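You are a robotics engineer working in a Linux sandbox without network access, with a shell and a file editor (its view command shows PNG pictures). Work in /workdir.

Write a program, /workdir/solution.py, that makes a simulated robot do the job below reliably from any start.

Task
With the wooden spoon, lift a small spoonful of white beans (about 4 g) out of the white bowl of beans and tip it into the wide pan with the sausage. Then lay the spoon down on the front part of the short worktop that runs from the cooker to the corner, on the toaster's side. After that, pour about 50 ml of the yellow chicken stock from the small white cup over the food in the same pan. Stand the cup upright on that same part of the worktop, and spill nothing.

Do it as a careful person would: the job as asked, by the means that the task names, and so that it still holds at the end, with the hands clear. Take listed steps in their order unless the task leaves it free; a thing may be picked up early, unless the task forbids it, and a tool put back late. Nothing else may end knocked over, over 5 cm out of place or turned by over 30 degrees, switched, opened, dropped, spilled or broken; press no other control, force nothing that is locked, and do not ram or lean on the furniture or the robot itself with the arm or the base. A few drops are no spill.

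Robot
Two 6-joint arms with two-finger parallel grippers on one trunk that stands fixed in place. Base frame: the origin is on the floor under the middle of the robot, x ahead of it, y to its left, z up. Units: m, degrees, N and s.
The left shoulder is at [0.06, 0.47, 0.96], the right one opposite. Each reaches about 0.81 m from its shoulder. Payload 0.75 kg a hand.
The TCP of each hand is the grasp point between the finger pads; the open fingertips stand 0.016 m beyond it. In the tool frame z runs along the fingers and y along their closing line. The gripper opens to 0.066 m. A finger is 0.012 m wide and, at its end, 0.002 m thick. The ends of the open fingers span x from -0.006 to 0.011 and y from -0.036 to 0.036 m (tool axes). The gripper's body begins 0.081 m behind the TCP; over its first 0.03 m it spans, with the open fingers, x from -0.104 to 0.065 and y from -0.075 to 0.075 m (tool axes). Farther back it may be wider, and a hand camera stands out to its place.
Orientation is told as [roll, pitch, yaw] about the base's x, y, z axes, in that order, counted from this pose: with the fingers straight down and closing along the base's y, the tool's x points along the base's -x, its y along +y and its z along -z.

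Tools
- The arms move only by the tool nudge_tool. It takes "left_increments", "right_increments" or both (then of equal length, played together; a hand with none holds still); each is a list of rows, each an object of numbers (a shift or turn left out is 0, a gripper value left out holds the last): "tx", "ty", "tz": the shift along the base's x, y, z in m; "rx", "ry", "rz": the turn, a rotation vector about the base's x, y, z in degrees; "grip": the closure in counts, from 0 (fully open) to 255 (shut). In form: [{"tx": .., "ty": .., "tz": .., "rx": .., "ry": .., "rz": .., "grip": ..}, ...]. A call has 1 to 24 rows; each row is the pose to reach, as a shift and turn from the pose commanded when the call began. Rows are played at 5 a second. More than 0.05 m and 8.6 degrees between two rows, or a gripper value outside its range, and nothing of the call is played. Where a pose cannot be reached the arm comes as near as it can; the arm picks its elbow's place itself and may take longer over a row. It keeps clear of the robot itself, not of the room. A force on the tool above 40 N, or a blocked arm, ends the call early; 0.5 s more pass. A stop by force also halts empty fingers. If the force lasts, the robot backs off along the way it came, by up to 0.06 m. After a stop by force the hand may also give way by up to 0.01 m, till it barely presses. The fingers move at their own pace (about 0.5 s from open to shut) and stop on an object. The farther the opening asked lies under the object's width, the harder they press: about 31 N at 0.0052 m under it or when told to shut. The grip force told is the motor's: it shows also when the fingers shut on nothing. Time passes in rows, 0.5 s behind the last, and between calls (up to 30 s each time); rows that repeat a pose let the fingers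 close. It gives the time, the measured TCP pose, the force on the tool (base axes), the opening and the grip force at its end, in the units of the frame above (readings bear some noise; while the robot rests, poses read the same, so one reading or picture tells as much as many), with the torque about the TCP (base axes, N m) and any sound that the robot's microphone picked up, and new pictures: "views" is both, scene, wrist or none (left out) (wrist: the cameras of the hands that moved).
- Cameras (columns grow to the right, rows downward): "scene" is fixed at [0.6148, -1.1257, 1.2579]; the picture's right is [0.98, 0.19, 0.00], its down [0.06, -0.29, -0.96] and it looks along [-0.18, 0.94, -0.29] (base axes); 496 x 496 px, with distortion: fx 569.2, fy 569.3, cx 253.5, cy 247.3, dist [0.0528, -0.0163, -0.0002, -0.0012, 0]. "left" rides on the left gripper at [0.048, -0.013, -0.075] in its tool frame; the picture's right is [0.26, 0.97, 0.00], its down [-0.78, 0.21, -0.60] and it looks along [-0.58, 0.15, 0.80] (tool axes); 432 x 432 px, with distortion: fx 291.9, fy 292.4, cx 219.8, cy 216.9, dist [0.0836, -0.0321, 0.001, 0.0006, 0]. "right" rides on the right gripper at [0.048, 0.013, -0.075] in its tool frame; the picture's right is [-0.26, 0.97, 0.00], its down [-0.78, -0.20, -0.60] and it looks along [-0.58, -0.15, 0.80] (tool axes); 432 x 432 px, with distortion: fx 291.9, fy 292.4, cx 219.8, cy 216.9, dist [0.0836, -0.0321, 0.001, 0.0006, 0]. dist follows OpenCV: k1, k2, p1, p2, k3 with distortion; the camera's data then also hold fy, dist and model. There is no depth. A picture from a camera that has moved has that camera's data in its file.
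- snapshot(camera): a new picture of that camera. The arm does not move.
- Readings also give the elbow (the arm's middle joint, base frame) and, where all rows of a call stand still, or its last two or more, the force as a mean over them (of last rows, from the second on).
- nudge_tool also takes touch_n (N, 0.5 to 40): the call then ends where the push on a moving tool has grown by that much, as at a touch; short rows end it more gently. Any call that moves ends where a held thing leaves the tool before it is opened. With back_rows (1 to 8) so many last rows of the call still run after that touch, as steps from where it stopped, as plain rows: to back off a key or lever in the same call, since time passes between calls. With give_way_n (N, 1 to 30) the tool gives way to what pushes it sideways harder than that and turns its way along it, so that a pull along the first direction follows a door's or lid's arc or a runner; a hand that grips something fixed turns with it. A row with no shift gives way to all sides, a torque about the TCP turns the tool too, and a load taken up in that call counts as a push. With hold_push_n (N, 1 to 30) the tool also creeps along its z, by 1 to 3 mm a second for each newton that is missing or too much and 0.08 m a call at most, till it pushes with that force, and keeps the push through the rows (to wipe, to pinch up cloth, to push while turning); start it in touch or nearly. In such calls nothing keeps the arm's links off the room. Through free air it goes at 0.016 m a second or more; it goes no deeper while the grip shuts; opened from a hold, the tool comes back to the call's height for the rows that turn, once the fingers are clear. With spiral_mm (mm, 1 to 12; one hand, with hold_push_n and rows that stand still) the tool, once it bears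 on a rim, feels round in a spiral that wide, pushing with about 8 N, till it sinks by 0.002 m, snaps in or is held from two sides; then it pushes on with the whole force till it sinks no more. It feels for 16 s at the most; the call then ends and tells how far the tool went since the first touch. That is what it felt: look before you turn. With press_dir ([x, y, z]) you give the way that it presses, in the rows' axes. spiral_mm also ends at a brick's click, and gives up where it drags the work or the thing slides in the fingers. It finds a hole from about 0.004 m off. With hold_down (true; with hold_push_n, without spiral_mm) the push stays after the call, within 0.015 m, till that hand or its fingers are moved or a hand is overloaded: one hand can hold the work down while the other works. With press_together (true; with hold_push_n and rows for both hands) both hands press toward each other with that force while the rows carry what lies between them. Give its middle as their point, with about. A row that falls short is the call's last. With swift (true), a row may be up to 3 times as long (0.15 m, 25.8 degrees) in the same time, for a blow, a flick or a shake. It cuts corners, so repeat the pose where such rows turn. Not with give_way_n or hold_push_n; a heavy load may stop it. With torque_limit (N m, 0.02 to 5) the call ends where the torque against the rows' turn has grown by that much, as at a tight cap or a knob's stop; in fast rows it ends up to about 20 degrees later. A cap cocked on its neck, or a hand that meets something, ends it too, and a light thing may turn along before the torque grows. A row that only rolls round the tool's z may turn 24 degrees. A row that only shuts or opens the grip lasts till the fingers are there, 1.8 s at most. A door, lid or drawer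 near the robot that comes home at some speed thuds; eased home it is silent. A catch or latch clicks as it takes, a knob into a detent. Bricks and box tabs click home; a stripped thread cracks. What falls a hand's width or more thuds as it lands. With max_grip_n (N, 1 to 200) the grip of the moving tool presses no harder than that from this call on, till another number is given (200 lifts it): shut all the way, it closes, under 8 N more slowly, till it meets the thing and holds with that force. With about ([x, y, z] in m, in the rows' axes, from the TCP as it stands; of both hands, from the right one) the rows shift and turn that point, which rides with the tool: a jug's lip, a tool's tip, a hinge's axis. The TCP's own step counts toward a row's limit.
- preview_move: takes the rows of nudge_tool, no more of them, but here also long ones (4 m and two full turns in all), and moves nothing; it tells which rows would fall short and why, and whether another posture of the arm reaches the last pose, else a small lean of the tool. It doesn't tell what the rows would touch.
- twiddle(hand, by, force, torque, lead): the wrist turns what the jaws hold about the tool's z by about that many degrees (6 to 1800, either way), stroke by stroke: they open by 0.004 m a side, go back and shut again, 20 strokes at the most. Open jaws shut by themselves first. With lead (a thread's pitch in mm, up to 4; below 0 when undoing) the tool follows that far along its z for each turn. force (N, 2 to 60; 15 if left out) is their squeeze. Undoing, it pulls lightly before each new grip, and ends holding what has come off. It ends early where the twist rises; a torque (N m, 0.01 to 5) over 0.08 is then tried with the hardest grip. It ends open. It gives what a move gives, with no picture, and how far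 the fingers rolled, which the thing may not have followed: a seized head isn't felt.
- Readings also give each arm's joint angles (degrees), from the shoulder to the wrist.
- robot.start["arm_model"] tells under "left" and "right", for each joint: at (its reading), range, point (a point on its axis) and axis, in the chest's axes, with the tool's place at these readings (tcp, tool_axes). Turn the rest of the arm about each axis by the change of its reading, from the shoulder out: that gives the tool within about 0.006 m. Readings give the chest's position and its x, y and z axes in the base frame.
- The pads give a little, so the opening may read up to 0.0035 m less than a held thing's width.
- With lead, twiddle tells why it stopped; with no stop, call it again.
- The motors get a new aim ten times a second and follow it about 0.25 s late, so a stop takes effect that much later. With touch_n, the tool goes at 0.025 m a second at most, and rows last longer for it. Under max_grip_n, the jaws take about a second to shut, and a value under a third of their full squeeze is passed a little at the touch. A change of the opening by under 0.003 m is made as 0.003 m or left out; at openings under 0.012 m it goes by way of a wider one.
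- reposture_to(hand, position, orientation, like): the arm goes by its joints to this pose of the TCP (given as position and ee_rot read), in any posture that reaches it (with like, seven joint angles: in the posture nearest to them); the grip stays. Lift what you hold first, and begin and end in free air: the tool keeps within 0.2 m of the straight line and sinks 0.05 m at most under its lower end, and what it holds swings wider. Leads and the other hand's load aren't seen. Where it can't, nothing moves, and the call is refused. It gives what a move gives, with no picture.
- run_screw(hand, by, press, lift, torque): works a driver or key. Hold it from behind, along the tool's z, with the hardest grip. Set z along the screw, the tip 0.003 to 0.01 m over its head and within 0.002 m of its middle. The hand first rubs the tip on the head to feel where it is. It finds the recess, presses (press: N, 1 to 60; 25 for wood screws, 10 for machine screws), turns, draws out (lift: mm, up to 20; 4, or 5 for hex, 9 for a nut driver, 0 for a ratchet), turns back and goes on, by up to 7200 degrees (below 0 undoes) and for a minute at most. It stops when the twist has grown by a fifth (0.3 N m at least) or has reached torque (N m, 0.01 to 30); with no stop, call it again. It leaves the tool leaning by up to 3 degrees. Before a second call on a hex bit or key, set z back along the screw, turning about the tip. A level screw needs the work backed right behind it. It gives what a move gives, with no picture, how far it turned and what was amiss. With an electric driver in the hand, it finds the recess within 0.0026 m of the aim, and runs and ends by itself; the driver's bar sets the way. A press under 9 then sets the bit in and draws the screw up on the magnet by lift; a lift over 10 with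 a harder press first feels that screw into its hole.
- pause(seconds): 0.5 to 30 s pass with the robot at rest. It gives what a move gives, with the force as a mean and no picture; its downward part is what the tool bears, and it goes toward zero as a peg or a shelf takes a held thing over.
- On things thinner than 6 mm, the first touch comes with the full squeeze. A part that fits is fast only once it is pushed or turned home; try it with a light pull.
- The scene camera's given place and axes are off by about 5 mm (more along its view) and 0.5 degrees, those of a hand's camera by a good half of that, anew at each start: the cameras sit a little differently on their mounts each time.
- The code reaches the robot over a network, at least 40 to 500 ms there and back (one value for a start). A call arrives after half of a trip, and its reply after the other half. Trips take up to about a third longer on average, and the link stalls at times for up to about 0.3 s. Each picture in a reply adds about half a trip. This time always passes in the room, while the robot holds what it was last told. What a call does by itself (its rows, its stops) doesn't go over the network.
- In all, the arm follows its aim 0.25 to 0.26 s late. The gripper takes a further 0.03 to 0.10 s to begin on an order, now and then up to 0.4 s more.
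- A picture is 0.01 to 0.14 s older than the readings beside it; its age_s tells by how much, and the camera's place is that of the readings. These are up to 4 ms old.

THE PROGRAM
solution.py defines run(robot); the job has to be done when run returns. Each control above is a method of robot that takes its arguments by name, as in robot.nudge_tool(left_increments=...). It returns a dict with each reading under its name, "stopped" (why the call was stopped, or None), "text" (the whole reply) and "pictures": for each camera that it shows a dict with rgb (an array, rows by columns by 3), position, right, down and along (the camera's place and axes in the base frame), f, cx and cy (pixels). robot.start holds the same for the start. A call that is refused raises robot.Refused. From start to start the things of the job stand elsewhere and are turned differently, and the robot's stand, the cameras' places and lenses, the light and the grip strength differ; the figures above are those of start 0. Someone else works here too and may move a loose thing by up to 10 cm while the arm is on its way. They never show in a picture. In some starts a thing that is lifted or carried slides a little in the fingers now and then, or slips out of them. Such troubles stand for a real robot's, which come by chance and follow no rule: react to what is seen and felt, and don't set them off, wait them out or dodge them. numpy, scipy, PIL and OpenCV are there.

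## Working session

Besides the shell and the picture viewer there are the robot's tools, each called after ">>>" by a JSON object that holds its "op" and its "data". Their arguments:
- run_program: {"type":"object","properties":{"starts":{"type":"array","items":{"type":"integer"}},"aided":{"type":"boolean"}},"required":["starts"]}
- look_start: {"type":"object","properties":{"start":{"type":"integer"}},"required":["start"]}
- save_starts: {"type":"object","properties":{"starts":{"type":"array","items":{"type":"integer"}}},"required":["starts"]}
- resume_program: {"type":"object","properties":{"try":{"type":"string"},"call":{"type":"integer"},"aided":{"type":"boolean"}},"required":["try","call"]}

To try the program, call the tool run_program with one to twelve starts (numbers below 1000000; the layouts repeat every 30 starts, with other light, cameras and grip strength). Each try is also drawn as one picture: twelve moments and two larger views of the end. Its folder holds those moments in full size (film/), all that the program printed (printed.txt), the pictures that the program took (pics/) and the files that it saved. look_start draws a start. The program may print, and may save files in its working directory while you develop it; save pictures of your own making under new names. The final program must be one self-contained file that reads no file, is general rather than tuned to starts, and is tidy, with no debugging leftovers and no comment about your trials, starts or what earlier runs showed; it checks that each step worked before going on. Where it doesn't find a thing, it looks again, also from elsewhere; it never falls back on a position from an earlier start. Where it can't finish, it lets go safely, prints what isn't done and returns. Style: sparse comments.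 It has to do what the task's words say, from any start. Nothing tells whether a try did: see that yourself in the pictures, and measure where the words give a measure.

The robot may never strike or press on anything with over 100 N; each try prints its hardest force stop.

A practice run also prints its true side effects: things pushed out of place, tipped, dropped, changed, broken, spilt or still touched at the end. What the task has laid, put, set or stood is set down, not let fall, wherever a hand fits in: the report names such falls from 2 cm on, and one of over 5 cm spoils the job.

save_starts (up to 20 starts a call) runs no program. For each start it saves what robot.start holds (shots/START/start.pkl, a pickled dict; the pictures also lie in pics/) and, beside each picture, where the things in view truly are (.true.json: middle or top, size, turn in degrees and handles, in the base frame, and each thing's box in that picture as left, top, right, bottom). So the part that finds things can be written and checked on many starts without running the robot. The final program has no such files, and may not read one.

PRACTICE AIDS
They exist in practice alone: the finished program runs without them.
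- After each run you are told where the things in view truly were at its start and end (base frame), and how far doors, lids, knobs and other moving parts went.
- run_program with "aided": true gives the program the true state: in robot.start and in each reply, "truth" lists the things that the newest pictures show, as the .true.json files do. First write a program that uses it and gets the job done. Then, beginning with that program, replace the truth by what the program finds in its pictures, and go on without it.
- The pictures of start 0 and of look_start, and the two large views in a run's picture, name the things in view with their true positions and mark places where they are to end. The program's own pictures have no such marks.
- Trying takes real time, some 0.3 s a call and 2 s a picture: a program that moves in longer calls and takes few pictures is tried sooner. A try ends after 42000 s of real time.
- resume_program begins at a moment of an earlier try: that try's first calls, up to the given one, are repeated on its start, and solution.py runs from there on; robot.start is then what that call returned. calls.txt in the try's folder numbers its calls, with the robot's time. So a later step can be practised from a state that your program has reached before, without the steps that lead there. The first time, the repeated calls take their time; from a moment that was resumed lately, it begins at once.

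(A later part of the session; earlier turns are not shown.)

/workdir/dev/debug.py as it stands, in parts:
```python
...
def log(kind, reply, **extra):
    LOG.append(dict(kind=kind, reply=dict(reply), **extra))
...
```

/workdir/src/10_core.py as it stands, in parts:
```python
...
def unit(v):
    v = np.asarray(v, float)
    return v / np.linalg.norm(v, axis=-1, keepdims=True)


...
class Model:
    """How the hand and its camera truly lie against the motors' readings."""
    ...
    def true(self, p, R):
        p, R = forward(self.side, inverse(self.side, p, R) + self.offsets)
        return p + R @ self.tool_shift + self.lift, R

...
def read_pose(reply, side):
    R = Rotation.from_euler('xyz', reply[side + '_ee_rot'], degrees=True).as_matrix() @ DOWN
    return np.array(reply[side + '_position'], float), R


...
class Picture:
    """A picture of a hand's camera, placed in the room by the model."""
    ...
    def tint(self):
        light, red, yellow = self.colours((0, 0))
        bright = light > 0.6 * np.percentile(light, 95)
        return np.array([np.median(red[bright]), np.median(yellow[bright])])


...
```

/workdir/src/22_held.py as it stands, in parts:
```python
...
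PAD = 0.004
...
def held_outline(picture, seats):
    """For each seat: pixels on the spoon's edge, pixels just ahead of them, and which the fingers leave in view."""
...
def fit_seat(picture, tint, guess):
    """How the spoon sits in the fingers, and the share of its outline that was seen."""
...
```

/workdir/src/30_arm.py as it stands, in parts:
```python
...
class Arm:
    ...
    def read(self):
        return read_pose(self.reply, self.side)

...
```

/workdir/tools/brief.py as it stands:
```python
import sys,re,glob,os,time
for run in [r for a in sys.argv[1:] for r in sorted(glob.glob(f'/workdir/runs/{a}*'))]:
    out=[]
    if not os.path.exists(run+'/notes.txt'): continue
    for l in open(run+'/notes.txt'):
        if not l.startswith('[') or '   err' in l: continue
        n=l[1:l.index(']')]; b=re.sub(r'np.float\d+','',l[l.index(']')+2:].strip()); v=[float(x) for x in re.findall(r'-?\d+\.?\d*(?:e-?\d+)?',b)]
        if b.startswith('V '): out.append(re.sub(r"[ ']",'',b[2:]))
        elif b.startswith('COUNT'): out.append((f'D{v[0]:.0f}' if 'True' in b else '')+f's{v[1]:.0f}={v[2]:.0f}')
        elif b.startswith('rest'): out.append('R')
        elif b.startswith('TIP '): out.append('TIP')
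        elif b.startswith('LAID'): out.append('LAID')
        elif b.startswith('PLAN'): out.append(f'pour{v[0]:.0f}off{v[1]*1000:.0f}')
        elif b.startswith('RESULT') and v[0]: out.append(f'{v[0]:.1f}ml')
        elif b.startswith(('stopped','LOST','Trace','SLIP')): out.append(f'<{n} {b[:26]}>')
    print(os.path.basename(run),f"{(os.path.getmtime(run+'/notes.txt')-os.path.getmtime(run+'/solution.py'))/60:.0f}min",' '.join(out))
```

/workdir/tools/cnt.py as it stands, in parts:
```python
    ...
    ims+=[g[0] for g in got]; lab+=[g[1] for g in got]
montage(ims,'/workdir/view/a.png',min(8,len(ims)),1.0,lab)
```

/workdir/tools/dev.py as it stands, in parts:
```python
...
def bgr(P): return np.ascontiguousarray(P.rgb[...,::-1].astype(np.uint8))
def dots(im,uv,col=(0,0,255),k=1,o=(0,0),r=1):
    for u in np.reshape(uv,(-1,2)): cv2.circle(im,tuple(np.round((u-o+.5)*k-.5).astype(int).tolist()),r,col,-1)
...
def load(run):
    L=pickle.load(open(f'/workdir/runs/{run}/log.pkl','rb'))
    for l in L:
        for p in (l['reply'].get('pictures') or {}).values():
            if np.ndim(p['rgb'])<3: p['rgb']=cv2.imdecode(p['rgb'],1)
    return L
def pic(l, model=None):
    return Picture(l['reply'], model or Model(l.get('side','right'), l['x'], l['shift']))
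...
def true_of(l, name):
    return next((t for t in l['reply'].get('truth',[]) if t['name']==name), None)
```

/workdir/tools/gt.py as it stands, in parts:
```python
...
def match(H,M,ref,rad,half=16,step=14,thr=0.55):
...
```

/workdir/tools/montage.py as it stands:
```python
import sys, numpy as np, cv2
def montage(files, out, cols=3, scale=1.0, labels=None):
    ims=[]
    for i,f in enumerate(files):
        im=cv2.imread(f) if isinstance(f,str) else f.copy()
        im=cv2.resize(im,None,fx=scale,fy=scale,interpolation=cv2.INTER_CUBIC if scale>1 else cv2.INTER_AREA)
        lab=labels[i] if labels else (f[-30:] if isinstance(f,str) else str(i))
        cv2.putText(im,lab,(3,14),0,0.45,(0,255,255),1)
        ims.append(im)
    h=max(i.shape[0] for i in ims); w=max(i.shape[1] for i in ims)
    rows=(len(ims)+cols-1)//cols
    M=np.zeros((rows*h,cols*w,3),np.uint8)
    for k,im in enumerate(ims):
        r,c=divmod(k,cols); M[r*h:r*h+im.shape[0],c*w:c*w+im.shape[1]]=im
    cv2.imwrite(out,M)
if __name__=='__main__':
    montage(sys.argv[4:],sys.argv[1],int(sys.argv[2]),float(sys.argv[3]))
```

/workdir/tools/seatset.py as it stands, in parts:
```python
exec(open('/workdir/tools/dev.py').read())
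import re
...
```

>>> {"op": "run_program", "data": {"starts": [0,3,9,10,31,36,45,46,53,58], "aided": true}}

```text
start 0: the program ran to its end; ended at 905 s after 524 calls; force stops 0; side effects: spilled 25 ml or g; saute pan was pushed out of place; bean bowl was pushed out of place; something was spilt; picture: runs/028_start0/film.png
truly, at the start (base frame, m): wooden spoon middle [0.402, -0.352, 0.92], turned 93.0 degrees; bean bowl middle [0.532, -0.484, 0.95], turned 83.0 degrees; saute pan middle [0.455, 0.054, 0.967], turned -154.0 degrees; short worktop top [0.52, -0.39, 0.914], turned -90.0 degrees; small white cup middle [0.509, -0.331, 0.95], turned -128.0 degrees; phone middle [0.425, 0.695, 0.918], turned -72.0 degrees
truly, at the end (base frame, m): wooden spoon middle [0.412, -0.342, 0.92], turned 94.0 degrees; bean bowl middle [0.533, -0.421, 0.95], turned 19.0 degrees; saute pan middle [0.443, 0.209, 0.967], turned -131.0 degrees; small white cup middle [0.517, -0.259, 0.95], turned -47.0 degrees
truly, parts that move: toaster cancel button slides from 0 (shut) to 2 (open) mm: -0 at the start, -0 to -0 on the way, -0 at the end; toaster browning dial turns from 0 (shut) to 250 (open) degrees: 100 at the start, 100 to 100 on the way, 100 at the end; gadget drawer slides from 0 (shut) to 380 (open) mm: 0 at the start, 0 to 0 on the way, 0 at the end; toaster lever slides from 0 (shut) to 76 (open) mm: -0 at the start, -0 to -0 on the way, -0 at the end; rear right ring knob turns from 0 (shut) to 165 (open) degrees: 0 at the start, 0 to 0 on the way, 0 at the end; oven dial turns from 0 (shut) to 260 (open) degrees: 0 at the start, 0 to 0 on the way, 0 at the end; front right ring knob turns from 0 (shut) to 165 (open)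 degrees: 0 at the start, 0 to 0 on the way, 0 at the end; oven light button slides from 0 (shut) to 2 (open) mm: -0 at the start, -0 to -0 on the way, -0 at the end
Not done: pour the stock, stand the cup on the worktop (the pan is out of reach).

start 3: the program ran to its end; ended at 595 s after 399 calls; force stops 0; side effects: none; picture: runs/028_start3/film.png
truly, at the start (base frame, m): wooden spoon middle [0.352, -0.352, 0.92], turned 93.0 degrees; bean bowl middle [0.478, -0.44, 0.95], turned -90.0 degrees; saute pan middle [0.405, 0.054, 0.967], turned -154.0 degrees; short worktop top [0.47, -0.39, 0.914], turned -90.0 degrees; small white cup middle [0.525, -0.265, 0.95], turned 1.0 degrees; phone middle [0.375, 0.695, 0.918], turned -72.0 degrees; toaster cancel button middle [0.595, -0.468, 0.952], slid to -0.0 (shut 0.0, open 0.002); saucepan middle [0.626, 0.52, 0.992], turned 142.0 degrees; toaster browning dial middle [0.583, -0.527, 0.952], turned to 100.0 degrees (shut 0.0, open 250.0)
truly, at the end (base frame, m): wooden spoon middle [0.358, -0.307, 0.92], turned 91.0 degrees; bean bowl middle [0.478, -0.44, 0.95], turned -90.0 degrees; saute pan middle [0.405, 0.054, 0.967], turned -154.0 degrees; short worktop top [0.47, -0.39, 0.914], turned -90.0 degrees; small white cup middle [0.465, -0.254, 0.95], turned 15.0 degrees; phone middle [0.375, 0.695, 0.918], turned -72.0 degrees; toaster cancel button middle [0.595, -0.468, 0.952], slid to -0.0 (shut 0.0, open 0.002); saucepan middle [0.626, 0.52, 0.992], turned 142.0 degrees; toaster browning dial middle [0.583, -0.527, 0.952], turned to 100.0 degrees (shut 0.0, open 250.0)
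truly, parts that move: toaster cancel button slides from 0 (shut) to 2 (open) mm: -0 at the start, -0 to -0 on the way, -0 at the end; toaster browning dial turns from 0 (shut) to 250 (open) degrees: 100 at the start, 100 to 100 on the way, 100 at the end; gadget drawer slides from 0 (shut) to 380 (open) mm: 0 at the start, 0 to 0 on the way, 0 at the end; toaster lever slides from 0 (shut) to 76 (open) mm: -0 at the start, -0 to -0 on the way, -0 at the end; microwave start button slides from 0 (shut) to 2 (open) mm: -0 at the start, -0 to -0 on the way, -0 at the end; microwave stop button slides from 0 (shut) to 2 (open) mm: -0 at the start, -0 to -0 on the way, -0 at the end; microwave time dial turns from 0 (shut) to 240 (open) degrees: 0 at the start, 0 to 0 on the way, 0 at the end; oven dial turns from 0 (shut) to 260 (open) degrees: 0 at the start, 0 to 0 on the way, 0 at the end
Not done: pour the stock, stand the cup on the worktop (the cup could not be gripped).

start 9: the program ran to its end; ended at 396 s after 229 calls; force stops 0; side effects: spilled 20 ml or g; something was spilt; picture: runs/028_start9/film.png
truly, at the start (base frame, m): wooden spoon middle [0.349, -0.423, 0.92], turned 89.0 degrees; bean bowl middle [0.479, -0.458, 0.95], turned -5.0 degrees; saute pan middle [0.404, 0.054, 0.967], turned -154.0 degrees; short worktop top [0.47, -0.39, 0.914], turned -90.0 degrees; small white cup middle [0.448, -0.324, 0.95], turned -21.0 degrees; phone middle [0.375, 0.695, 0.918], turned -72.0 degrees; toaster cancel button middle [0.596, -0.468, 0.952], slid to -0.0 (shut 0.0, open 0.002); toaster browning dial middle [0.584, -0.527, 0.952], turned to 100.0 degrees (shut 0.0, open 250.0); saucepan middle [0.626, 0.52, 0.992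], turned 142.0 degrees; toaster lever middle [0.696, -0.512, 1.04], slid to -0.0 (shut 0.0, open 0.076)
truly, at the end (base frame, m): wooden spoon middle [0.362, -0.337, 0.92], turned 90.0 degrees; bean bowl middle [0.479, -0.458, 0.95], turned -5.0 degrees; saute pan middle [0.404, 0.054, 0.967], turned -154.0 degrees; short worktop top [0.47, -0.39, 0.914], turned -90.0 degrees; small white cup middle [0.471, -0.26, 0.95], turned -4.0 degrees; phone middle [0.375, 0.695, 0.918], turned -72.0 degrees; toaster cancel button middle [0.596, -0.468, 0.952], slid to -0.0 (shut 0.0, open 0.002); toaster browning dial middle [0.584, -0.527, 0.952], turned to 100.0 degrees (shut 0.0, open 250.0); saucepan middle [0.626, 0.52, 0.992], turned 142.0 degrees; toaster lever middle [0.696, -0.512, 1.04], slid to -0.0 (shut 0.0, open 0.076)
truly, parts that move: toaster cancel button slides from 0 (shut) to 2 (open) mm: -0 at the start, -0 to -0 on the way, -0 at the end; toaster browning dial turns from 0 (shut) to 250 (open) degrees: 100 at the start, 100 to 100 on the way, 100 at the end; toaster lever slides from 0 (shut) to 76 (open) mm: -0 at the start, -0 to -0 on the way, -0 at the end; gadget drawer slides from 0 (shut) to 380 (open) mm: 0 at the start, 0 to 0 on the way, 0 at the end; oven dial turns from 0 (shut) to 260 (open) degrees: 0 at the start, 0 to 0 on the way, 0 at the end; rear right ring knob turns from 0 (shut) to 165 (open) degrees: 0 at the start, 0 to 0 on the way, 0 at the end; front right ring knob turns from 0 (shut) to 165 (open) degrees: 0 at the start, 0 to 0 on the way, 0 at the end; oven light button slides from 0 (shut) to 2 (open) mm: -0 at the start, -0 to -0 on the way, -0 at the end

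start 10: the program ran to its end; ended at 462 s after 360 calls; force stops 0; side effects: none; picture: runs/028_start10/film.png
truly, at the start (base frame, m): wooden spoon middle [0.452, -0.352, 0.92], turned 93.0 degrees; bean bowl middle [0.578, -0.44, 0.95], turned -90.0 degrees; saute pan middle [0.431, 0.054, 0.967], turned -178.0 degrees; short worktop top [0.57, -0.39, 0.914], turned -90.0 degrees; small white cup middle [0.596, -0.179, 0.95], turned 78.0 degrees; phone middle [0.475, 0.695, 0.918], turned -72.0 degrees
truly, at the end (base frame, m): wooden spoon middle [0.451, -0.304, 0.92], turned 89.0 degrees; bean bowl middle [0.578, -0.44, 0.95], turned -90.0 degrees; saute pan middle [0.431, 0.054, 0.967], turned -178.0 degrees; short worktop top [0.57, -0.39, 0.914], turned -90.0 degrees; small white cup middle [0.596, -0.179, 0.95], turned 78.0 degrees; phone middle [0.475, 0.695, 0.918], turned -72.0 degrees
truly, parts that move: toaster cancel button slides from 0 (shut) to 2 (open) mm: -0 at the start, -0 to -0 on the way, -0 at the end; toaster browning dial turns from 0 (shut) to 250 (open) degrees: 100 at the start, 100 to 100 on the way, 100 at the end; gadget drawer slides from 0 (shut) to 380 (open) mm: 0 at the start, 0 to 0 on the way, 0 at the end; toaster lever slides from 0 (shut) to 76 (open) mm: -0 at the start, -0 to -0 on the way, -0 at the end; rear right ring knob turns from 0 (shut) to 165 (open) degrees: 0 at the start, 0 to 0 on the way, 0 at the end; oven dial turns from 0 (shut) to 260 (open) degrees: 0 at the start, 0 to 0 on the way, 0 at the end; front right ring knob turns from 0 (shut) to 165 (open) degrees: 0 at the start, 0 to 0 on the way, 0 at the end
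Not done: pour the stock, stand the cup on the worktop (the cup could not be gripped).

start 31: the program ran to its end; ended at 353 s after 199 calls; force stops 0; side effects: none; picture: runs/028_start31/film.png
truly, at the start (base frame, m): wooden spoon middle [0.352, -0.352, 0.92], turned 93.0 degrees; bean bowl middle [0.483, -0.343, 0.95], turned 177.0 degrees; saute pan middle [0.405, 0.054, 0.967], turned -154.0 degrees; short worktop top [0.47, -0.39, 0.914], turned -90.0 degrees; small white cup middle [0.47, -0.23, 0.95], turned -90.0 degrees; phone middle [0.375, 0.695, 0.918], turned -72.0 degrees; toaster cancel button middle [0.595, -0.468, 0.952], slid to -0.0 (shut 0.0, open 0.002); saucepan middle [0.626, 0.52, 0.992], turned 142.0 degrees; salt pig middle [0.651, -0.249, 0.973], turned -108.0 degrees; toaster browning dial middle [0.583, -0.527, 0.952], turned to 100.0 degrees (shut 0.0, open 250.0)
truly, at the end (base frame, m): wooden spoon middle [0.362, -0.517, 0.92], turned 90.0 degrees; bean bowl middle [0.483, -0.343, 0.95], turned 177.0 degrees; saute pan middle [0.405, 0.054, 0.967], turned -154.0 degrees; short worktop top [0.47, -0.39, 0.914], turned -90.0 degrees; small white cup middle [0.396, -0.215, 0.95], turned -11.0 degrees; phone middle [0.375, 0.695, 0.918], turned -72.0 degrees; toaster cancel button middle [0.595, -0.468, 0.952], slid to -0.0 (shut 0.0, open 0.002); saucepan middle [0.626, 0.52, 0.992], turned 142.0 degrees; salt pig middle [0.651, -0.249, 0.973], turned -108.0 degrees; toaster browning dial middle [0.583, -0.527, 0.952], turned to 100.0 degrees (shut 0.0, open 250.0)
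truly, parts that move: toaster cancel button slides from 0 (shut) to 2 (open) mm: -0 at the start, -0 to -0 on the way, -0 at the end; toaster browning dial turns from 0 (shut) to 250 (open) degrees: 100 at the start, 100 to 100 on the way, 100 at the end; gadget drawer slides from 0 (shut) to 380 (open) mm: 0 at the start, 0 to 0 on the way, 0 at the end; toaster lever slides from 0 (shut) to 76 (open) mm: -0 at the start, -0 to -0 on the way, -0 at the end; oven dial turns from 0 (shut) to 260 (open) degrees: 0 at the start, 0 to 0 on the way, 0 at the end; rear right ring knob turns from 0 (shut) to 165 (open) degrees: 0 at the start, 0 to 0 on the way, 0 at the end; front right ring knob turns from 0 (shut) to 165 (open) degrees: 0 at the start, 0 to 0 on the way, 0 at the end; oven light button slides from 0 (shut) to 2 (open) mm: -0 at the start, -0 to -0 on the way, -0 at the end

start 36: the program ran to its end; ended at 258 s after 241 calls; force stops 0; side effects: none; picture: runs/028_start36/film.png
truly, at the start (base frame, m): wooden spoon middle [0.352, -0.352, 0.92], turned 93.0 degrees; bean bowl middle [0.478, -0.44, 0.95], turned -90.0 degrees; saute pan middle [0.485, 0.077, 0.967], turned 6.0 degrees; short worktop top [0.47, -0.39, 0.914], turned -90.0 degrees; small white cup middle [0.496, -0.229, 0.95], turned 102.0 degrees; phone middle [0.375, 0.695, 0.918], turned -72.0 degrees; toaster cancel button middle [0.595, -0.468, 0.952], slid to -0.0 (shut 0.0, open 0.002); saucepan middle [0.626, 0.52, 0.992], turned 142.0 degrees; toaster browning dial middle [0.583, -0.527, 0.952], turned to 100.0 degrees (shut 0.0, open 250.0)
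truly, at the end (base frame, m): wooden spoon middle [0.407, -0.423, 0.92], turned 94.0 degrees; bean bowl middle [0.478, -0.44, 0.95], turned -90.0 degrees; saute pan middle [0.485, 0.077, 0.967], turned 6.0 degrees; short worktop top [0.47, -0.39, 0.914], turned -90.0 degrees; small white cup middle [0.496, -0.229, 0.95], turned 102.0 degrees; phone middle [0.375, 0.695, 0.918], turned -72.0 degrees; toaster cancel button middle [0.595, -0.468, 0.952], slid to -0.0 (shut 0.0, open 0.002); saucepan middle [0.626, 0.52, 0.992], turned 142.0 degrees; toaster browning dial middle [0.583, -0.527, 0.952], turned to 100.0 degrees (shut 0.0, open 250.0)
truly, parts that move: toaster cancel button slides from 0 (shut) to 2 (open) mm: -0 at the start, -0 to -0 on the way, -0 at the end; toaster browning dial turns from 0 (shut) to 250 (open) degrees: 100 at the start, 100 to 100 on the way, 100 at the end; gadget drawer slides from 0 (shut) to 380 (open) mm: 0 at the start, 0 to 0 on the way, 0 at the end; toaster lever slides from 0 (shut) to 76 (open) mm: -0 at the start, -0 to -0 on the way, -0 at the end
Not done: tip the beans into the pan, lay the spoon down, pour the stock, stand the cup on the worktop (the spoon could not be gripped).

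start 45: the program ran to its end; ended at 767 s after 446 calls; force stops 0; side effects: none; picture: runs/028_start45/film.png
truly, at the start (base frame, m): wooden spoon middle [0.35, -0.377, 0.92], turned -86.0 degrees; bean bowl middle [0.49, -0.455, 0.95], turned 90.0 degrees; saute pan middle [0.479, 0.027, 0.967], turned -176.0 degrees; short worktop top [0.47, -0.39, 0.914], turned -90.0 degrees; small white cup middle [0.463, -0.288, 0.95], turned -135.0 degrees; phone middle [0.375, 0.695, 0.918], turned -72.0 degrees; toaster cancel button middle [0.595, -0.468, 0.952], slid to -0.0 (shut 0.0, open 0.002); saucepan middle [0.626, 0.52, 0.992], turned 142.0 degrees; toaster browning dial middle [0.583, -0.527, 0.952], turned to 100.0 degrees (shut 0.0, open 250.0); salt pig middle [0.651, -0.249, 0.973], turned -108.0 degrees
truly, at the end (base frame, m): wooden spoon middle [0.363, -0.322, 0.92], turned 65.0 degrees; bean bowl middle [0.49, -0.455, 0.95], turned 90.0 degrees; saute pan middle [0.479, 0.027, 0.967], turned -176.0 degrees; short worktop top [0.47, -0.39, 0.914], turned -90.0 degrees; small white cup middle [0.491, -0.279, 0.95], turned -136.0 degrees; phone middle [0.375, 0.695, 0.918], turned -72.0 degrees; toaster cancel button middle [0.595, -0.468, 0.952], slid to -0.0 (shut 0.0, open 0.002); saucepan middle [0.626, 0.52, 0.992], turned 142.0 degrees; salt pig middle [0.651, -0.249, 0.973], turned -108.0 degrees; toaster browning dial middle [0.583, -0.527, 0.952], turned to 100.0 degrees (shut 0.0, open 250.0)
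truly, parts that move: toaster cancel button slides from 0 (shut) to 2 (open) mm: -0 at the start, -0 to -0 on the way, -0 at the end; toaster browning dial turns from 0 (shut) to 250 (open) degrees: 100 at the start, 100 to 100 on the way, 100 at the end; gadget drawer slides from 0 (shut) to 380 (open) mm: 0 at the start, 0 to 0 on the way, 0 at the end; toaster lever slides from 0 (shut) to 76 (open) mm: -0 at the start, -0 to -0 on the way, -0 at the end; microwave start button slides from 0 (shut) to 2 (open) mm: -0 at the start, -0 to -0 on the way, -0 at the end; microwave stop button slides from 0 (shut) to 2 (open) mm: -0 at the start, -0 to -0 on the way, -0 at the end; microwave time dial turns from 0 (shut) to 240 (open) degrees: 0 at the start, 0 to 0 on the way, 0 at the end; oven dial turns from 0 (shut) to 260 (open) degrees: 0 at the start, 0 to 0 on the way, 0 at the end
Not done: pour the stock, stand the cup on the worktop (the cup could not be gripped).

start 46: the program ran to its end; ended at 698 s after 553 calls; force stops 0; side effects: spilled 15 ml or g; something was spilt; picture: runs/028_start46/film.png
truly, at the start (base frame, m): wooden spoon middle [0.402, -0.352, 0.92], turned 93.0 degrees; bean bowl middle [0.544, -0.417, 0.95], turned -88.0 degrees; saute pan middle [0.455, 0.054, 0.967], turned -154.0 degrees; small white cup middle [0.559, -0.294, 0.95], turned 2.0 degrees; phone middle [0.425, 0.695, 0.918], turned -72.0 degrees
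truly, at the end (base frame, m): wooden spoon middle [0.409, -0.302, 0.92], turned 90.0 degrees; bean bowl middle [0.545, -0.418, 0.95], turned -90.0 degrees; saute pan middle [0.455, 0.054, 0.967], turned -154.0 degrees; small white cup middle [0.491, -0.254, 0.95], turned 33.0 degrees; phone middle [0.425, 0.695, 0.918], turned -72.0 degrees
truly, parts that move: toaster cancel button slides from 0 (shut) to 2 (open) mm: -0 at the start, -0 to -0 on the way, -0 at the end; toaster browning dial turns from 0 (shut) to 250 (open) degrees: 100 at the start, 100 to 100 on the way, 100 at the end; gadget drawer slides from 0 (shut) to 380 (open) mm: 0 at the start, 0 to 0 on the way, 0 at the end; toaster lever slides from 0 (shut) to 76 (open) mm: -0 at the start, -0 to -0 on the way, -0 at the end; rear right ring knob turns from 0 (shut) to 165 (open) degrees: 0 at the start, 0 to 0 on the way, 0 at the end; oven dial turns from 0 (shut) to 260 (open) degrees: 0 at the start, 0 to 0 on the way, 0 at the end; front right ring knob turns from 0 (shut) to 165 (open) degrees: 0 at the start, 0 to 0 on the way, 0 at the end
Not done: pour the stock, stand the cup on the worktop (the cup could not be gripped).

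start 53: the program ran to its end; ended at 331 s after 185 calls; force stops 0; side effects: none; picture: runs/028_start53/film.png
truly, at the start (base frame, m): wooden spoon middle [0.402, -0.352, 0.92], turned 93.0 degrees; bean bowl middle [0.53, -0.519, 0.95], turned -175.0 degrees; saute pan middle [0.455, 0.054, 0.967], turned -154.0 degrees; short worktop top [0.52, -0.39, 0.914], turned -90.0 degrees; small white cup middle [0.535, -0.355, 0.95], turned -49.0 degrees; phone middle [0.425, 0.695, 0.918], turned -72.0 degrees
truly, at the end (base frame, m): wooden spoon middle [0.408, -0.369, 0.92], turned 90.0 degrees; bean bowl middle [0.53, -0.519, 0.95], turned -175.0 degrees; saute pan middle [0.455, 0.054, 0.967], turned -154.0 degrees; short worktop top [0.52, -0.39, 0.914], turned -90.0 degrees; small white cup middle [0.517, -0.259, 0.95], turned -58.0 degrees
truly, parts that move: toaster cancel button slides from 0 (shut) to 2 (open) mm: -0 at the start, -0 to -0 on the way, -0 at the end; toaster browning dial turns from 0 (shut) to 250 (open) degrees: 100 at the start, 100 to 100 on the way, 100 at the end; gadget drawer slides from 0 (shut) to 380 (open) mm: 0 at the start, 0 to 0 on the way, 0 at the end; toaster lever slides from 0 (shut) to 76 (open) mm: -0 at the start, -0 to -0 on the way, -0 at the end; rear right ring knob turns from 0 (shut) to 165 (open) degrees: 0 at the start, 0 to 0 on the way, 0 at the end; front right ring knob turns from 0 (shut) to 165 (open) degrees: 0 at the start, 0 to 0 on the way, 0 at the end; oven dial turns from 0 (shut) to 260 (open) degrees: 0 at the start, 0 to 0 on the way, 0 at the end; oven light button slides from 0 (shut) to 2 (open) mm: -0 at the start, -0 to -0 on the way, -0 at the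 end

start 58: the program ran to its end; ended at 320 s after 186 calls; force stops 0; side effects: none; picture: runs/028_start58/film.png
truly, at the start (base frame, m): wooden spoon middle [0.353, -0.323, 0.92], turned -81.0 degrees; bean bowl middle [0.494, -0.445, 0.95], turned 88.0 degrees; saute pan middle [0.305, 0.09, 0.967], turned 175.0 degrees; short worktop top [0.47, -0.39, 0.914], turned -90.0 degrees; small white cup middle [0.521, -0.274, 0.95], turned 169.0 degrees; phone middle [0.375, 0.695, 0.918], turned -72.0 degrees; saucepan middle [0.626, 0.52, 0.992], turned 142.0 degrees; toaster browning dial middle [0.583, -0.527, 0.952], turned to 100.0 degrees (shut 0.0, open 250.0)
truly, at the end (base frame, m): wooden spoon middle [0.359, -0.322, 0.92], turned 91.0 degrees; bean bowl middle [0.494, -0.445, 0.95], turned 88.0 degrees; saute pan middle [0.305, 0.09, 0.967], turned 175.0 degrees; short worktop top [0.47, -0.39, 0.914], turned -90.0 degrees; small white cup middle [0.467, -0.259, 0.95], turned 173.0 degrees; phone middle [0.375, 0.695, 0.918], turned -72.0 degrees; saucepan middle [0.626, 0.52, 0.992], turned 142.0 degrees
truly, parts that move: toaster browning dial turns from 0 (shut) to 250 (open) degrees: 100 at the start, 100 to 100 on the way, 100 at the end; gadget drawer slides from 0 (shut) to 380 (open) mm: 0 at the start, 0 to 0 on the way, 0 at the end; toaster lever slides from 0 (shut) to 76 (open) mm: -0 at the start, -0 to -0 on the way, -0 at the end; toaster cancel button slides from 0 (shut) to 2 (open) mm: -0 at the start, -0 to -0 on the way, -0 at the end; rear right ring knob turns from 0 (shut) to 165 (open) degrees: 0 at the start, 0 to 0 on the way, 0 at the end; front right ring knob turns from 0 (shut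) to 165 (open) degrees: 0 at the start, 0 to 0 on the way, 0 at the end; oven dial turns from 0 (shut) to 260 (open) degrees: 0 at the start, 0 to 0 on the way, 0 at the end
```

```bash
cd /workdir; python3 tools/brief.py 028 | cut -c1-420; cat tools/n.sh; cat tools/dev.py | head -40
```

```text
028_start0 20min {dry:1} R D0s30=5 s34=5 R D-3s30=2 D3s30=2 D10s30=7 R D0s30=0 R D10s30=9 D0s30=3 TIP LAID <512 Traceback (most recent cal>
028_start10 9min {dry:1} R D0s30=4 TIP LAID <357 Traceback (most recent cal>
028_start3 13min {dry:1} R D0s30=5 s34=4 TIP LAID <396 Traceback (most recent cal>
028_start31 12min {dry:1} R D0s30=3 D3s30=0 D13s30=4 TIP LAID pour70off20 50.0ml
028_start36 5min {dry:1} <238 Traceback (most recent cal>
028_start45 14min {dry:1} R D0s30=5 s34=5 s38=5 TIP LAID <443 Traceback (most recent cal>
028_start46 20min {dry:1} R D0s30=6 s34=6 s38=4 TIP LAID <550 Traceback (most recent cal>
028_start53 10min {dry:1} R D0s30=3 D3s30=3 D7s30=0 D17s30=3 TIP LAID pour71off102 50.0ml
028_start58 10min {dry:1} R D0s30=2 D7s30=2 R D13s30=5 TIP LAID pour69off0 50.0ml
028_start9 11min {dry:1} R D0s30=3 D3s30=1 D13s30=2 D20s30=3 TIP LAID <180 stopped: stopped in row 7 > pour87off25 50.0ml
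#!/bin/bash
# n.sh RUN [pattern] : compact notes
grep -v '   err' /workdir/runs/$1/notes.txt | grep -E "${2:-.}" | sed -E 's/np.float(64|32)\(([^)]*)\)/\2/g; s/([0-9]\.[0-9]{4})[0-9]+/\1/g' | cut -c1-${3:-120}
import sys,pickle,time,glob,json,os
sys.path.insert(0,'/workdir/tools')
for f in sorted(glob.glob('/workdir/src/*.py')): exec(compile(open(f).read(),f,'exec'))
from montage import montage
np.set_printoptions(suppress=True,linewidth=200,precision=3)
def bgr(P): return np.ascontiguousarray(P.rgb[...,::-1].astype(np.uint8))
def dots(im,uv,col=(0,0,255),k=1,o=(0,0),r=1):
    for u in np.reshape(uv,(-1,2)): cv2.circle(im,tuple(np.round((u-o+.5)*k-.5).astype(int).tolist()),r,col,-1)
note=print
def load(run):
    L=pickle.load(open(f'/workdir/runs/{run}/log.pkl','rb'))
    for l in L:
        for p in (l['reply'].get('pictures') or {}).values():
            if np.ndim(p['rgb'])<3: p['rgb']=cv2.imdecode(p['rgb'],1)
    return L
def pic(l, model=None):
    return Picture(l['reply'], model or Model(l.get('side','right'), l['x'], l['shift']))
def looks(L, side=None, tag=None):
    return [l for l in L if l['kind']=='look' and (side is None or l.get('side','right')==side) and (tag is None or l.get('tag','').startswith(tag))]
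def true_of(l, name):
    return next((t for t in l['reply'].get('truth',[]) if t['name']==name), None)
```

View /workdir/runs/028_start0/film.png

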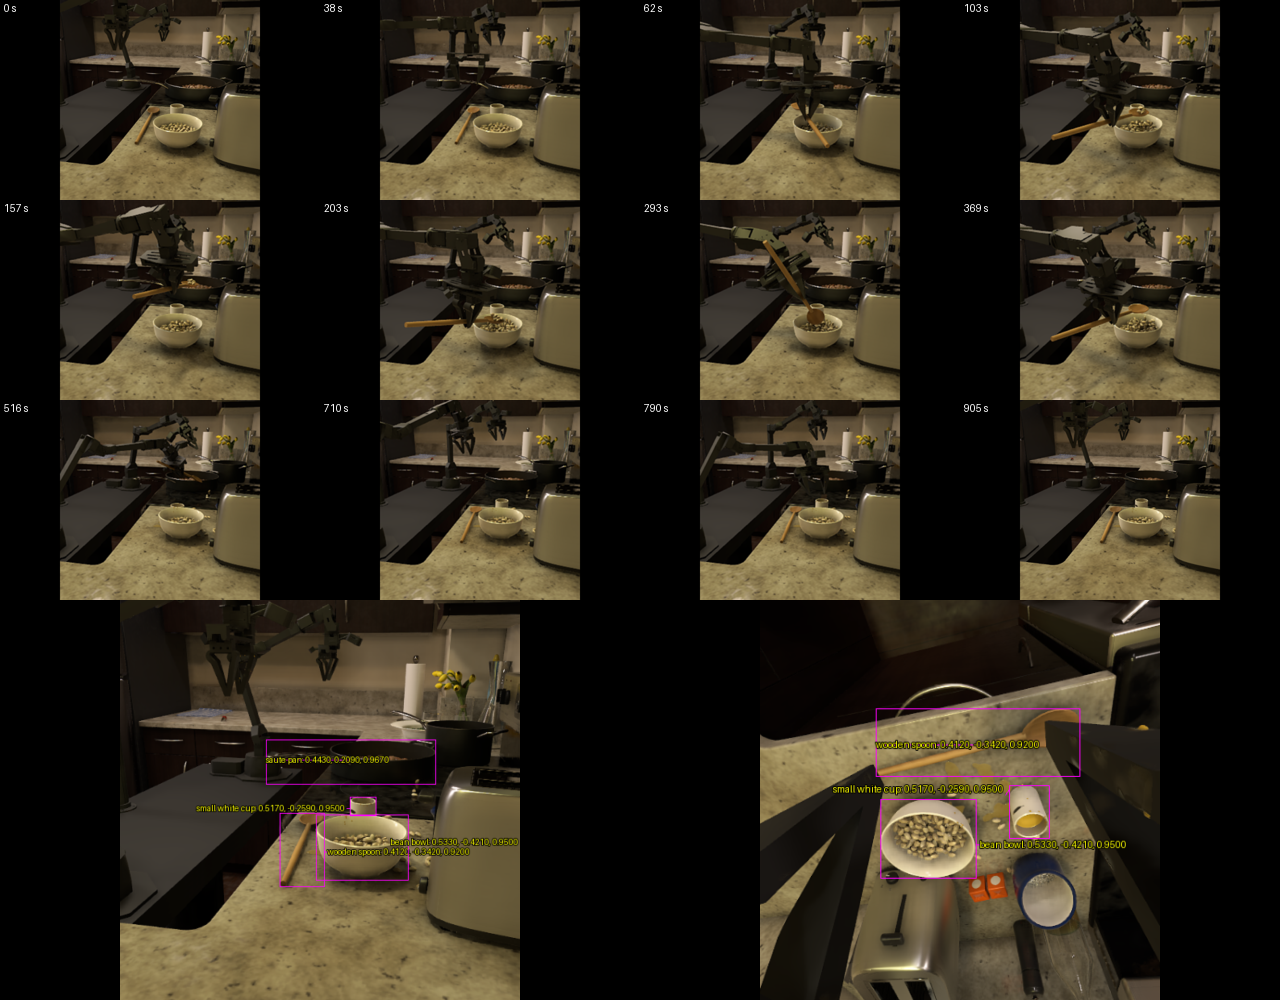

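```bash
cd /workdir && tools/n.sh 028_start0 'seat|TIPERR|COUNT|rest|SETBACK|stopped|bowl |EMPTY|TIP |HOVER' 110 | awk -F'[][]' '$2>130 && $2<400' | head -130
```

```text
[135] COUNT True 3 30 2
[138] bowl 0.19 [0.0002 0.0011 0.    ] 0.4222
[138] seat False [ 0.1112 -0.0002 -0.003  25.562  -0.2672  4.6317] 0.8428 0.0067
[138] TIPERR fit [ 1 -9  4] held [ 0 -8  8] pitch 2.2 1.5
[138] HOVER 0.02 46 60
[139] EMPTY 0.012 50 -55
[141] HOVER 0.02 46 60
[144] seat False [ 0.1099  0.0001 -0.0031 25.6892 -0.1138  8.6864] 0.8571 0.0067
[144] TIPERR fit [ 2 -6  5] held [ 4 -2  7] pitch 47.9 47.1
[148] seat False [ 0.1126  0.0001 -0.004  28.0883  0.0272  9.1737] 0.8550 0.0067
[148] TIPERR fit [-1 -6  5] held [ 0 -6 15] pitch 8.9 7.9
[155] COUNT True 10 30 7
[158] bowl 0.19 [ 0.0001 -0.0011  0.    ] 0.4111
[158] seat False [ 0.1128 -0.0005 -0.0042 30.5071 -0.8642  0.3756] 0.7826 0.0062
[158] TIPERR fit [ 4 -8 -3] held [ 2 -7  3] pitch 0.7 2.2
[158] HOVER 0.02 46 60
[159] EMPTY 0.012 50 -55
[161] rest 0.02 115 0.03
[163] seat False [ 0.1131 -0.     -0.0054 28.3114 -0.1162 12.7185] 0.7826 0.0062
[163] TIPERR fit [ 1 -5  4] held [ 0 -5  3] pitch 0.7 0.0
[172] seat True [ 0.1088  0.     -0.0026 20.0425 -0.026  12.0121] 0.8591 0.0067
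[172] TIPERR fit [ 2 -8  5] held [ 1 -6  1] pitch 0.7 0.0
[172] HOVER 0.02 46 60
[175] seat False [ 0.109  -0.0005 -0.0027 26.3926 -0.584   0.1212] 0.7 0.0065
[175] TIPERR fit [ 0 -9  1] held [ 4  3 12] pitch 50.6 51.4
[181] seat False [ 0.11    0.0002 -0.0058 32.1509 -0.0425 16.7759] 0.9411 0.0065
[181] TIPERR fit [-2 -9  3] held [-1 -7 15] pitch 9.5 9.2
[188] COUNT True 0 30 0
[191] bowl 0.19 [-0.0001  0.0005  0.    ] 0.2555
[191] seat False [ 0.1105  0.0004 -0.0077 34.0363 -0.164  20.8354] 0.8358 0.0062
[191] TIPERR fit [  0 -10   4] held [  0 -10   7] pitch 2.2 1.6
[191] rest 0.02 115 0.03
[193] seat False [ 0.0952  0.0008 -0.0105 31.7303  0.4764 -0.1603] 0.6029 0.0062
[193] TIPERR fit [  9 -23   9] held [ 3 -7  4] pitch 2.2 0.1
[204] seat True [ 0.1101  0.0004 -0.0031 20.0057 -0.2577  0.1214] 0.6056 0.007
[204] TIPERR fit [ 10 -24   5] held [  9 -23   1] pitch -0.0 -0.4
[204] HOVER 0.02 46 60
[207] seat False [ 0.1113  0.0001 -0.0021 20.9214 -0.4836  0.0991] 0.6901 0.007
[207] TIPERR fit [ -4 -16  17] held [ -4 -14  20] pitch 46.2 45.9
[212] seat False [ 0.0906  0.0025 -0.0063 11.3747  1.3437  0.0368] 0.6338 0.007
[212] TIPERR fit [-24 -41  21] held [ -9 -26  -3] pitch 0.7 -5.3
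[219] COUNT True 10 30 9
[222] bowl 0.19 [0.0012 0.0014 0.    ] 0.3666
[222] seat False [ 0.0938  0.0003 -0.0044 25.0997 -0.8217  0.1259] 0.7042 0.007
[222] TIPERR fit [ -9 -42   9] held [-10 -41  42] pitch 12.6 13.7
[222] HOVER 0.02 46 60
[223] EMPTY 0.012 50 -55
[225] HOVER 0.02 46 60
[228] seat False [ 0.0949  0.0006 -0.0078 23.7281 -0.8081  1.6497] 0.6760 0.0062
[228] TIPERR fit [-13 -28  27] held [-16 -31  23] pitch 43.2 43.8
[232] seat False [ 0.0947  0.0007 -0.0104 37.5681 -0.0703 13.5921] 0.5820 0.0062
[232] TIPERR fit [-17 -39  15] held [-13 -34  44] pitch 18.0 17.7
[239] COUNT True 0 30 3
[241] TIP [20.0, 15.0, 1.0, 0.02, 1.01]
[252] SETBACK the beans on the spoon are not to be seen [('serve', 1347), ('tip', 1332), ('count', 1295)]
[254] seat False [ 0.094  -0.0005 -0.0163  6.3641 -0.1237  0.0005] 0.1690 0.0043
[254] TIPERR fit [-26 -47 112] held [-11 -29  39] pitch 16.3 -31.5
[257] seat False [ 0.0946 -0.0011 -0.0139 37.8704 -0.0623  0.0581] 0.0909 0.0046
[257] TIPERR fit [  7 -33  38] held [  5 -31  36] pitch 15.6 -0.1
[311] SETBACK the pan is out of reach [('serve', 1612), ('pour', 1554), ('bring', 1542), ('plan_pour', 1522)]
[373] SETBACK the cup could not be gripped [('serve', 1611), ('take', 1479)]
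```

```bash
cd /workdir && cat tools/seats.py; tools/n.sh 028_start0 'seat|COUNT|rest|SETBACK|stopped|EMPTY' 90 | awk -F'[][]' '$2<136' | sed 's/  */ /g'
```

```text
import sys,re
for run in sys.argv[1:]:
    out=[]
    for l in open(f'/workdir/runs/{run}/notes.txt'):
        if not l.startswith('[') or '   err' in l: continue
        n=l[1:l.index(']')]; b=l[l.index(']')+2:].strip(); v=[float(x) for x in re.findall(r'-?\d+\.?\d*(?:e-?\d+)?',b)]
        if b.startswith('seat '): out.append(('\n ' if 'True' in l else '')+f"{n}:L{v[0]*1000:.0f}a{v[3]:.0f}g{v[6]*10:.0f}w{v[7]*1e4:.0f}")
        elif b.startswith('TIPERR'): out[-1]+=f'e{v[-1]-v[-2]:+.0f}'
        elif b.startswith('COUNT'): out.append(f'<{v[-1]:.0f}>')
    print(run,' '.join(out))
[40] seat True [ 0.1049 0.0003 0.0071 -0.0945 -0.3228 0.0042] 0.8611 0.0092
[42] seat False [ 0.1075 -0.0002 0.0076 0.1356 -0.3051 -0.3176] 0.875 0.0092
[42] rest 0.02 115 0.03
[44] seat False [ 0.1074 -0.0001 0.008 0.0198 -0.2404 -1.2108] 0.875 0.0092
[55] seat True [ 0.1106 0.0001 -0.0019 20.2454 0.0805 8.0478] 0.9027 0.007
[58] seat False [ 0.1168 -0.0002 -0.0004 21.0016 -0.2195 8.4948] 0.8732 0.007
[63] seat False [ 0.1103 -0.0003 -0.0006 12.6755 -0.0457 0.0861] 0.7361 0.007
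[70] COUNT True 0 30 5
[73] seat False [ 0.1153 -0.0002 -0.0019 23.288 -0.2608 9.3972] 0.8732 0.007
[81] COUNT False -3 34 5
[84] seat False [ 0.1157 0.0001 -0.0029 29.8187 -0.1927 5.1617] 0.8695 0.007
[85] EMPTY 0.012 50 -55
[87] rest 0.02 115 0.03
[89] seat False [ 0.1158 0. -0.0032 29.4889 -0.0372 9.6868] 0.8142 0.007
[99] seat True [ 0.1086 -0.0003 -0.0016 20.0466 -0.044 6.867 ] 0.875 0.007
[102] seat False [ 0.1134 -0.0008 -0.0009 20.8035 -0.2368 6.8679] 0.8611 0.007
[107] seat False [ 0.1113 0.0004 -0.0009 15.6842 0.0416 9.7335] 0.8028 0.007
[114] COUNT True -3 30 2
[117] seat False [ 0.1114 0.0002 -0.0029 23.9359 0.0379 12.3773] 0.8857 0.007
[118] EMPTY 0.012 50 -55
[123] seat False [ 0.1138 -0.0002 -0.0021 25.2203 -0.1693 7.8156] 0.8857 0.007
[128] seat False [ 0.1178 -0.0004 -0.0002 22.5049 -0.6469 0.2736] 0.7464 0.0067
[135] COUNT True 3 30 2
```

```bash
cd /workdir && cat > tools/showseat.py <<'E'
import sys; exec(open('/workdir/tools/dev.py').read())
note=lambda *a:None
L=load(sys.argv[1]); tint=Picture(L[0]['reply'],Model('right')).tint()
ims=[]
for n in map(int,sys.argv[2:]):
    l=L[n]; P=pic(l); seat,seen=fit_seat(P,tint,l['seat'])
    im=bgr(P); on,_,vis=held_outline(P,seat[None]); dots(im,on[0][vis[0]],(0,255,0),r=1)
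    cv2.putText(im,f'{n} {seen:.2f} '+str(np.round(seat*[1000,1000,1000,1,1,1]).astype(int)),(3,425),0,0.5,(255,255,255),1); ims.append(im)
while len(ims)%4: ims.append(0*ims[0])
cv2.imwrite('/workdir/view/a.png',np.vstack([np.hstack(ims[i:i+4]) for i in range(0,len(ims),4)]))
E
python3 tools/showseat.py 028_start0 40 55 138 181 191 193 204 212
```

```text
(no output)
```

View /workdir/view/a.png

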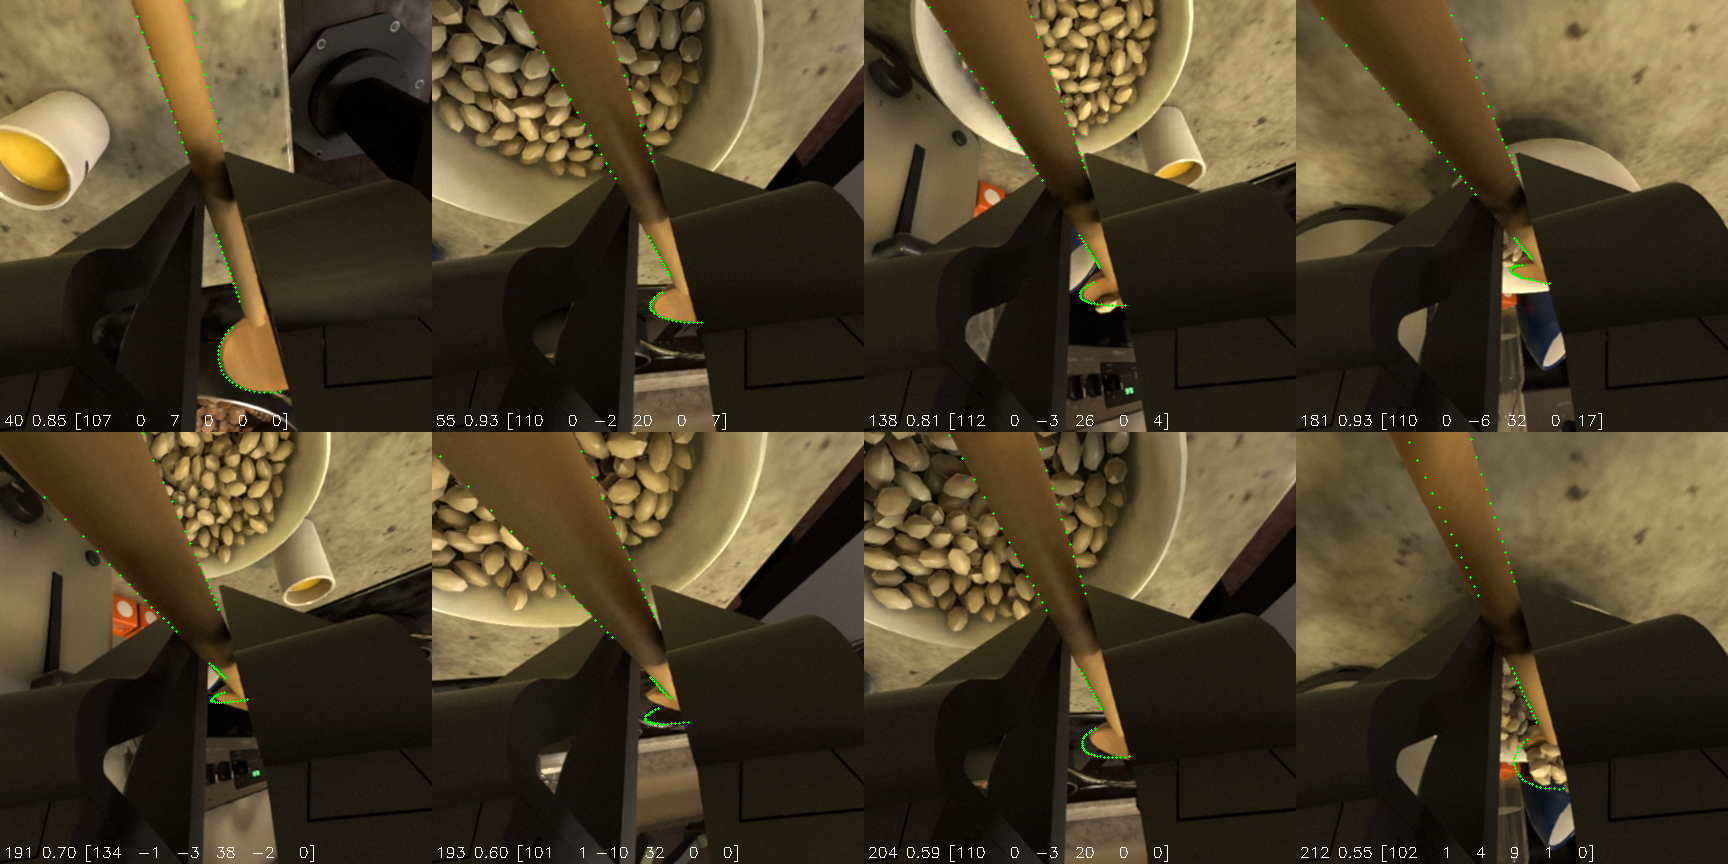

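```bash
cd /workdir && cat > tools/lever.py <<'E'
import sys; exec(open('/workdir/tools/dev.py').read())
import re
for run in sys.argv[1:]:
    L=pickle.load(open(f'/workdir/runs/{run}/log.pkl','rb')); out=[]
    notes={}
    for ln in open(f'/workdir/runs/{run}/notes.txt'):
        m=re.match(r'\[(\d+)\] (seat|dish) (True|False)? ?\[(.*)\]',ln)
        if m: notes[int(m[1])]=(m[3],np.array(m[4].split(),float))
    d0=None
    for i,l in enumerate(L):
        t=true_of(l,'wooden spoon')
        if i not in notes or not t: continue
        if l.get('tag')=='count':
            d=notes[i][1][:3]; d0=d if d0 is None else d0
            out.append(f'<{(d-d0)@l["R"][:,0]*1000:+.0f}>'); continue
        p,R=Model('right',l['x'],l['shift']).true(*read_pose(l['reply'],'right'))
        c=np.array(t['centre']); d=unit(c-t['handles'][0]); head=c+d*0.1255
        out.append(('|' if notes[i][0]=='True' else '')+f'{(head-p-R[:,0]*PAD)@d*1000:.0f}/{notes[i][1][0]*1000:.0f}')
    print(run,' '.join(out))
E
python3 tools/lever.py 028_start0 028_start3 028_start9 028_start46 028_start53 026_start3 026_start7 026_start10 026_start14
```

```text
028_start0 |115/105 115/108 115/107 |120/111 118/117 121/110 <+0> 121/115 <-6> 122/116 120/116 |117/109 114/113 118/111 <-6> 117/111 114/114 118/118 <-6> 118/111 115/110 117/113 <-8> 117/113 115/113 |116/109 113/109 116/110 <-11> 116/110 114/95 |135/110 133/111 136/91 <+21> 136/94 133/95 133/95 <+25> <+6> <+33> <-12> 120/94 120/95
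028_start3 |123/106 127/106 125/106 |132/110 126/115 132/113 <+0> 133/109 <-0> <-1> 122/106 128/111
028_start9 |104/109 104/110 104/109 |105/114 106/114 104/114 <+0> 104/114 106/114 104/115 <-1> 103/110 106/113 104/115 <+1> 103/110 105/111 103/110 <+3> <-0> 108/104 104/108
028_start46 |101/105 101/103 100/105 |105/110 108/110 104/110 <+0> 104/108 <+0> 104/110 <+0> <-1> 110/102 106/110
028_start53 |106/104 106/106 105/107 |110/109 113/110 111/110 <+0> 111/115 113/114 111/115 <-6> 110/119 112/119 110/120 <-14> 110/114 112/117 110/121 <-13> <-15> 114/118 111/116
026_start3 |126/105 129/107 |134/111 128/117 133/118 123/115 <+0> 134/119 124/118 <-1> 134/114 124/112 <-2> 134/107 124/102 <+13> 134/112 124/112 <+12> 133/116 124/116 <-3> 133/130 121/130 <-19> 129/130 |113/108 108/101 113/103 104/102 <-11> 108/100 113/108 103/108 <-11> 108/108 112/105 102/105 <-8> 106/105 112/92 102/92 <+5> 102/84 <+5> 102/89 107/90
026_start7 |112/104 116/106 |124/116 121/116 124/112 121/113 <+0> 124/112 121/117 <-2> 123/116 120/118 <+0> 123/116 120/117 <-4> 122/117 |115/105 113/107 114/110 112/111 <-10> 114/106 112/110 <-9> 113/112 110/118 <-12> 113/110 |115/109 113/109 116/113 113/109 <-11> 113/109 <-12> 113/109 111/106
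026_start10 |111/107 114/108 |119/109 118/115 118/109 118/109 <+0> 119/108 119/109 <-1> 118/109 118/110 <-4> 118/112 117/129 <-30> 117/129 116/123 <-26> 115/115 |115/110 113/110 116/125 114/123 <-30> 114/126 114/123 <-31> 113/151 110/151 <-70>
026_start14 |108/104 110/106 |113/107 108/112 106/108 104/108 <+0> 106/110 105/108 <+0> 106/111 105/106 <-2> 106/110 105/109 <-2> 106/109 104/110 <-2> 106/103 104/109 <-3> 106/109 104/109 <-2> 112/109 |118/113 112/116 110/117 108/117 <-6> 108/117 <-6> 108/117 114/116
```

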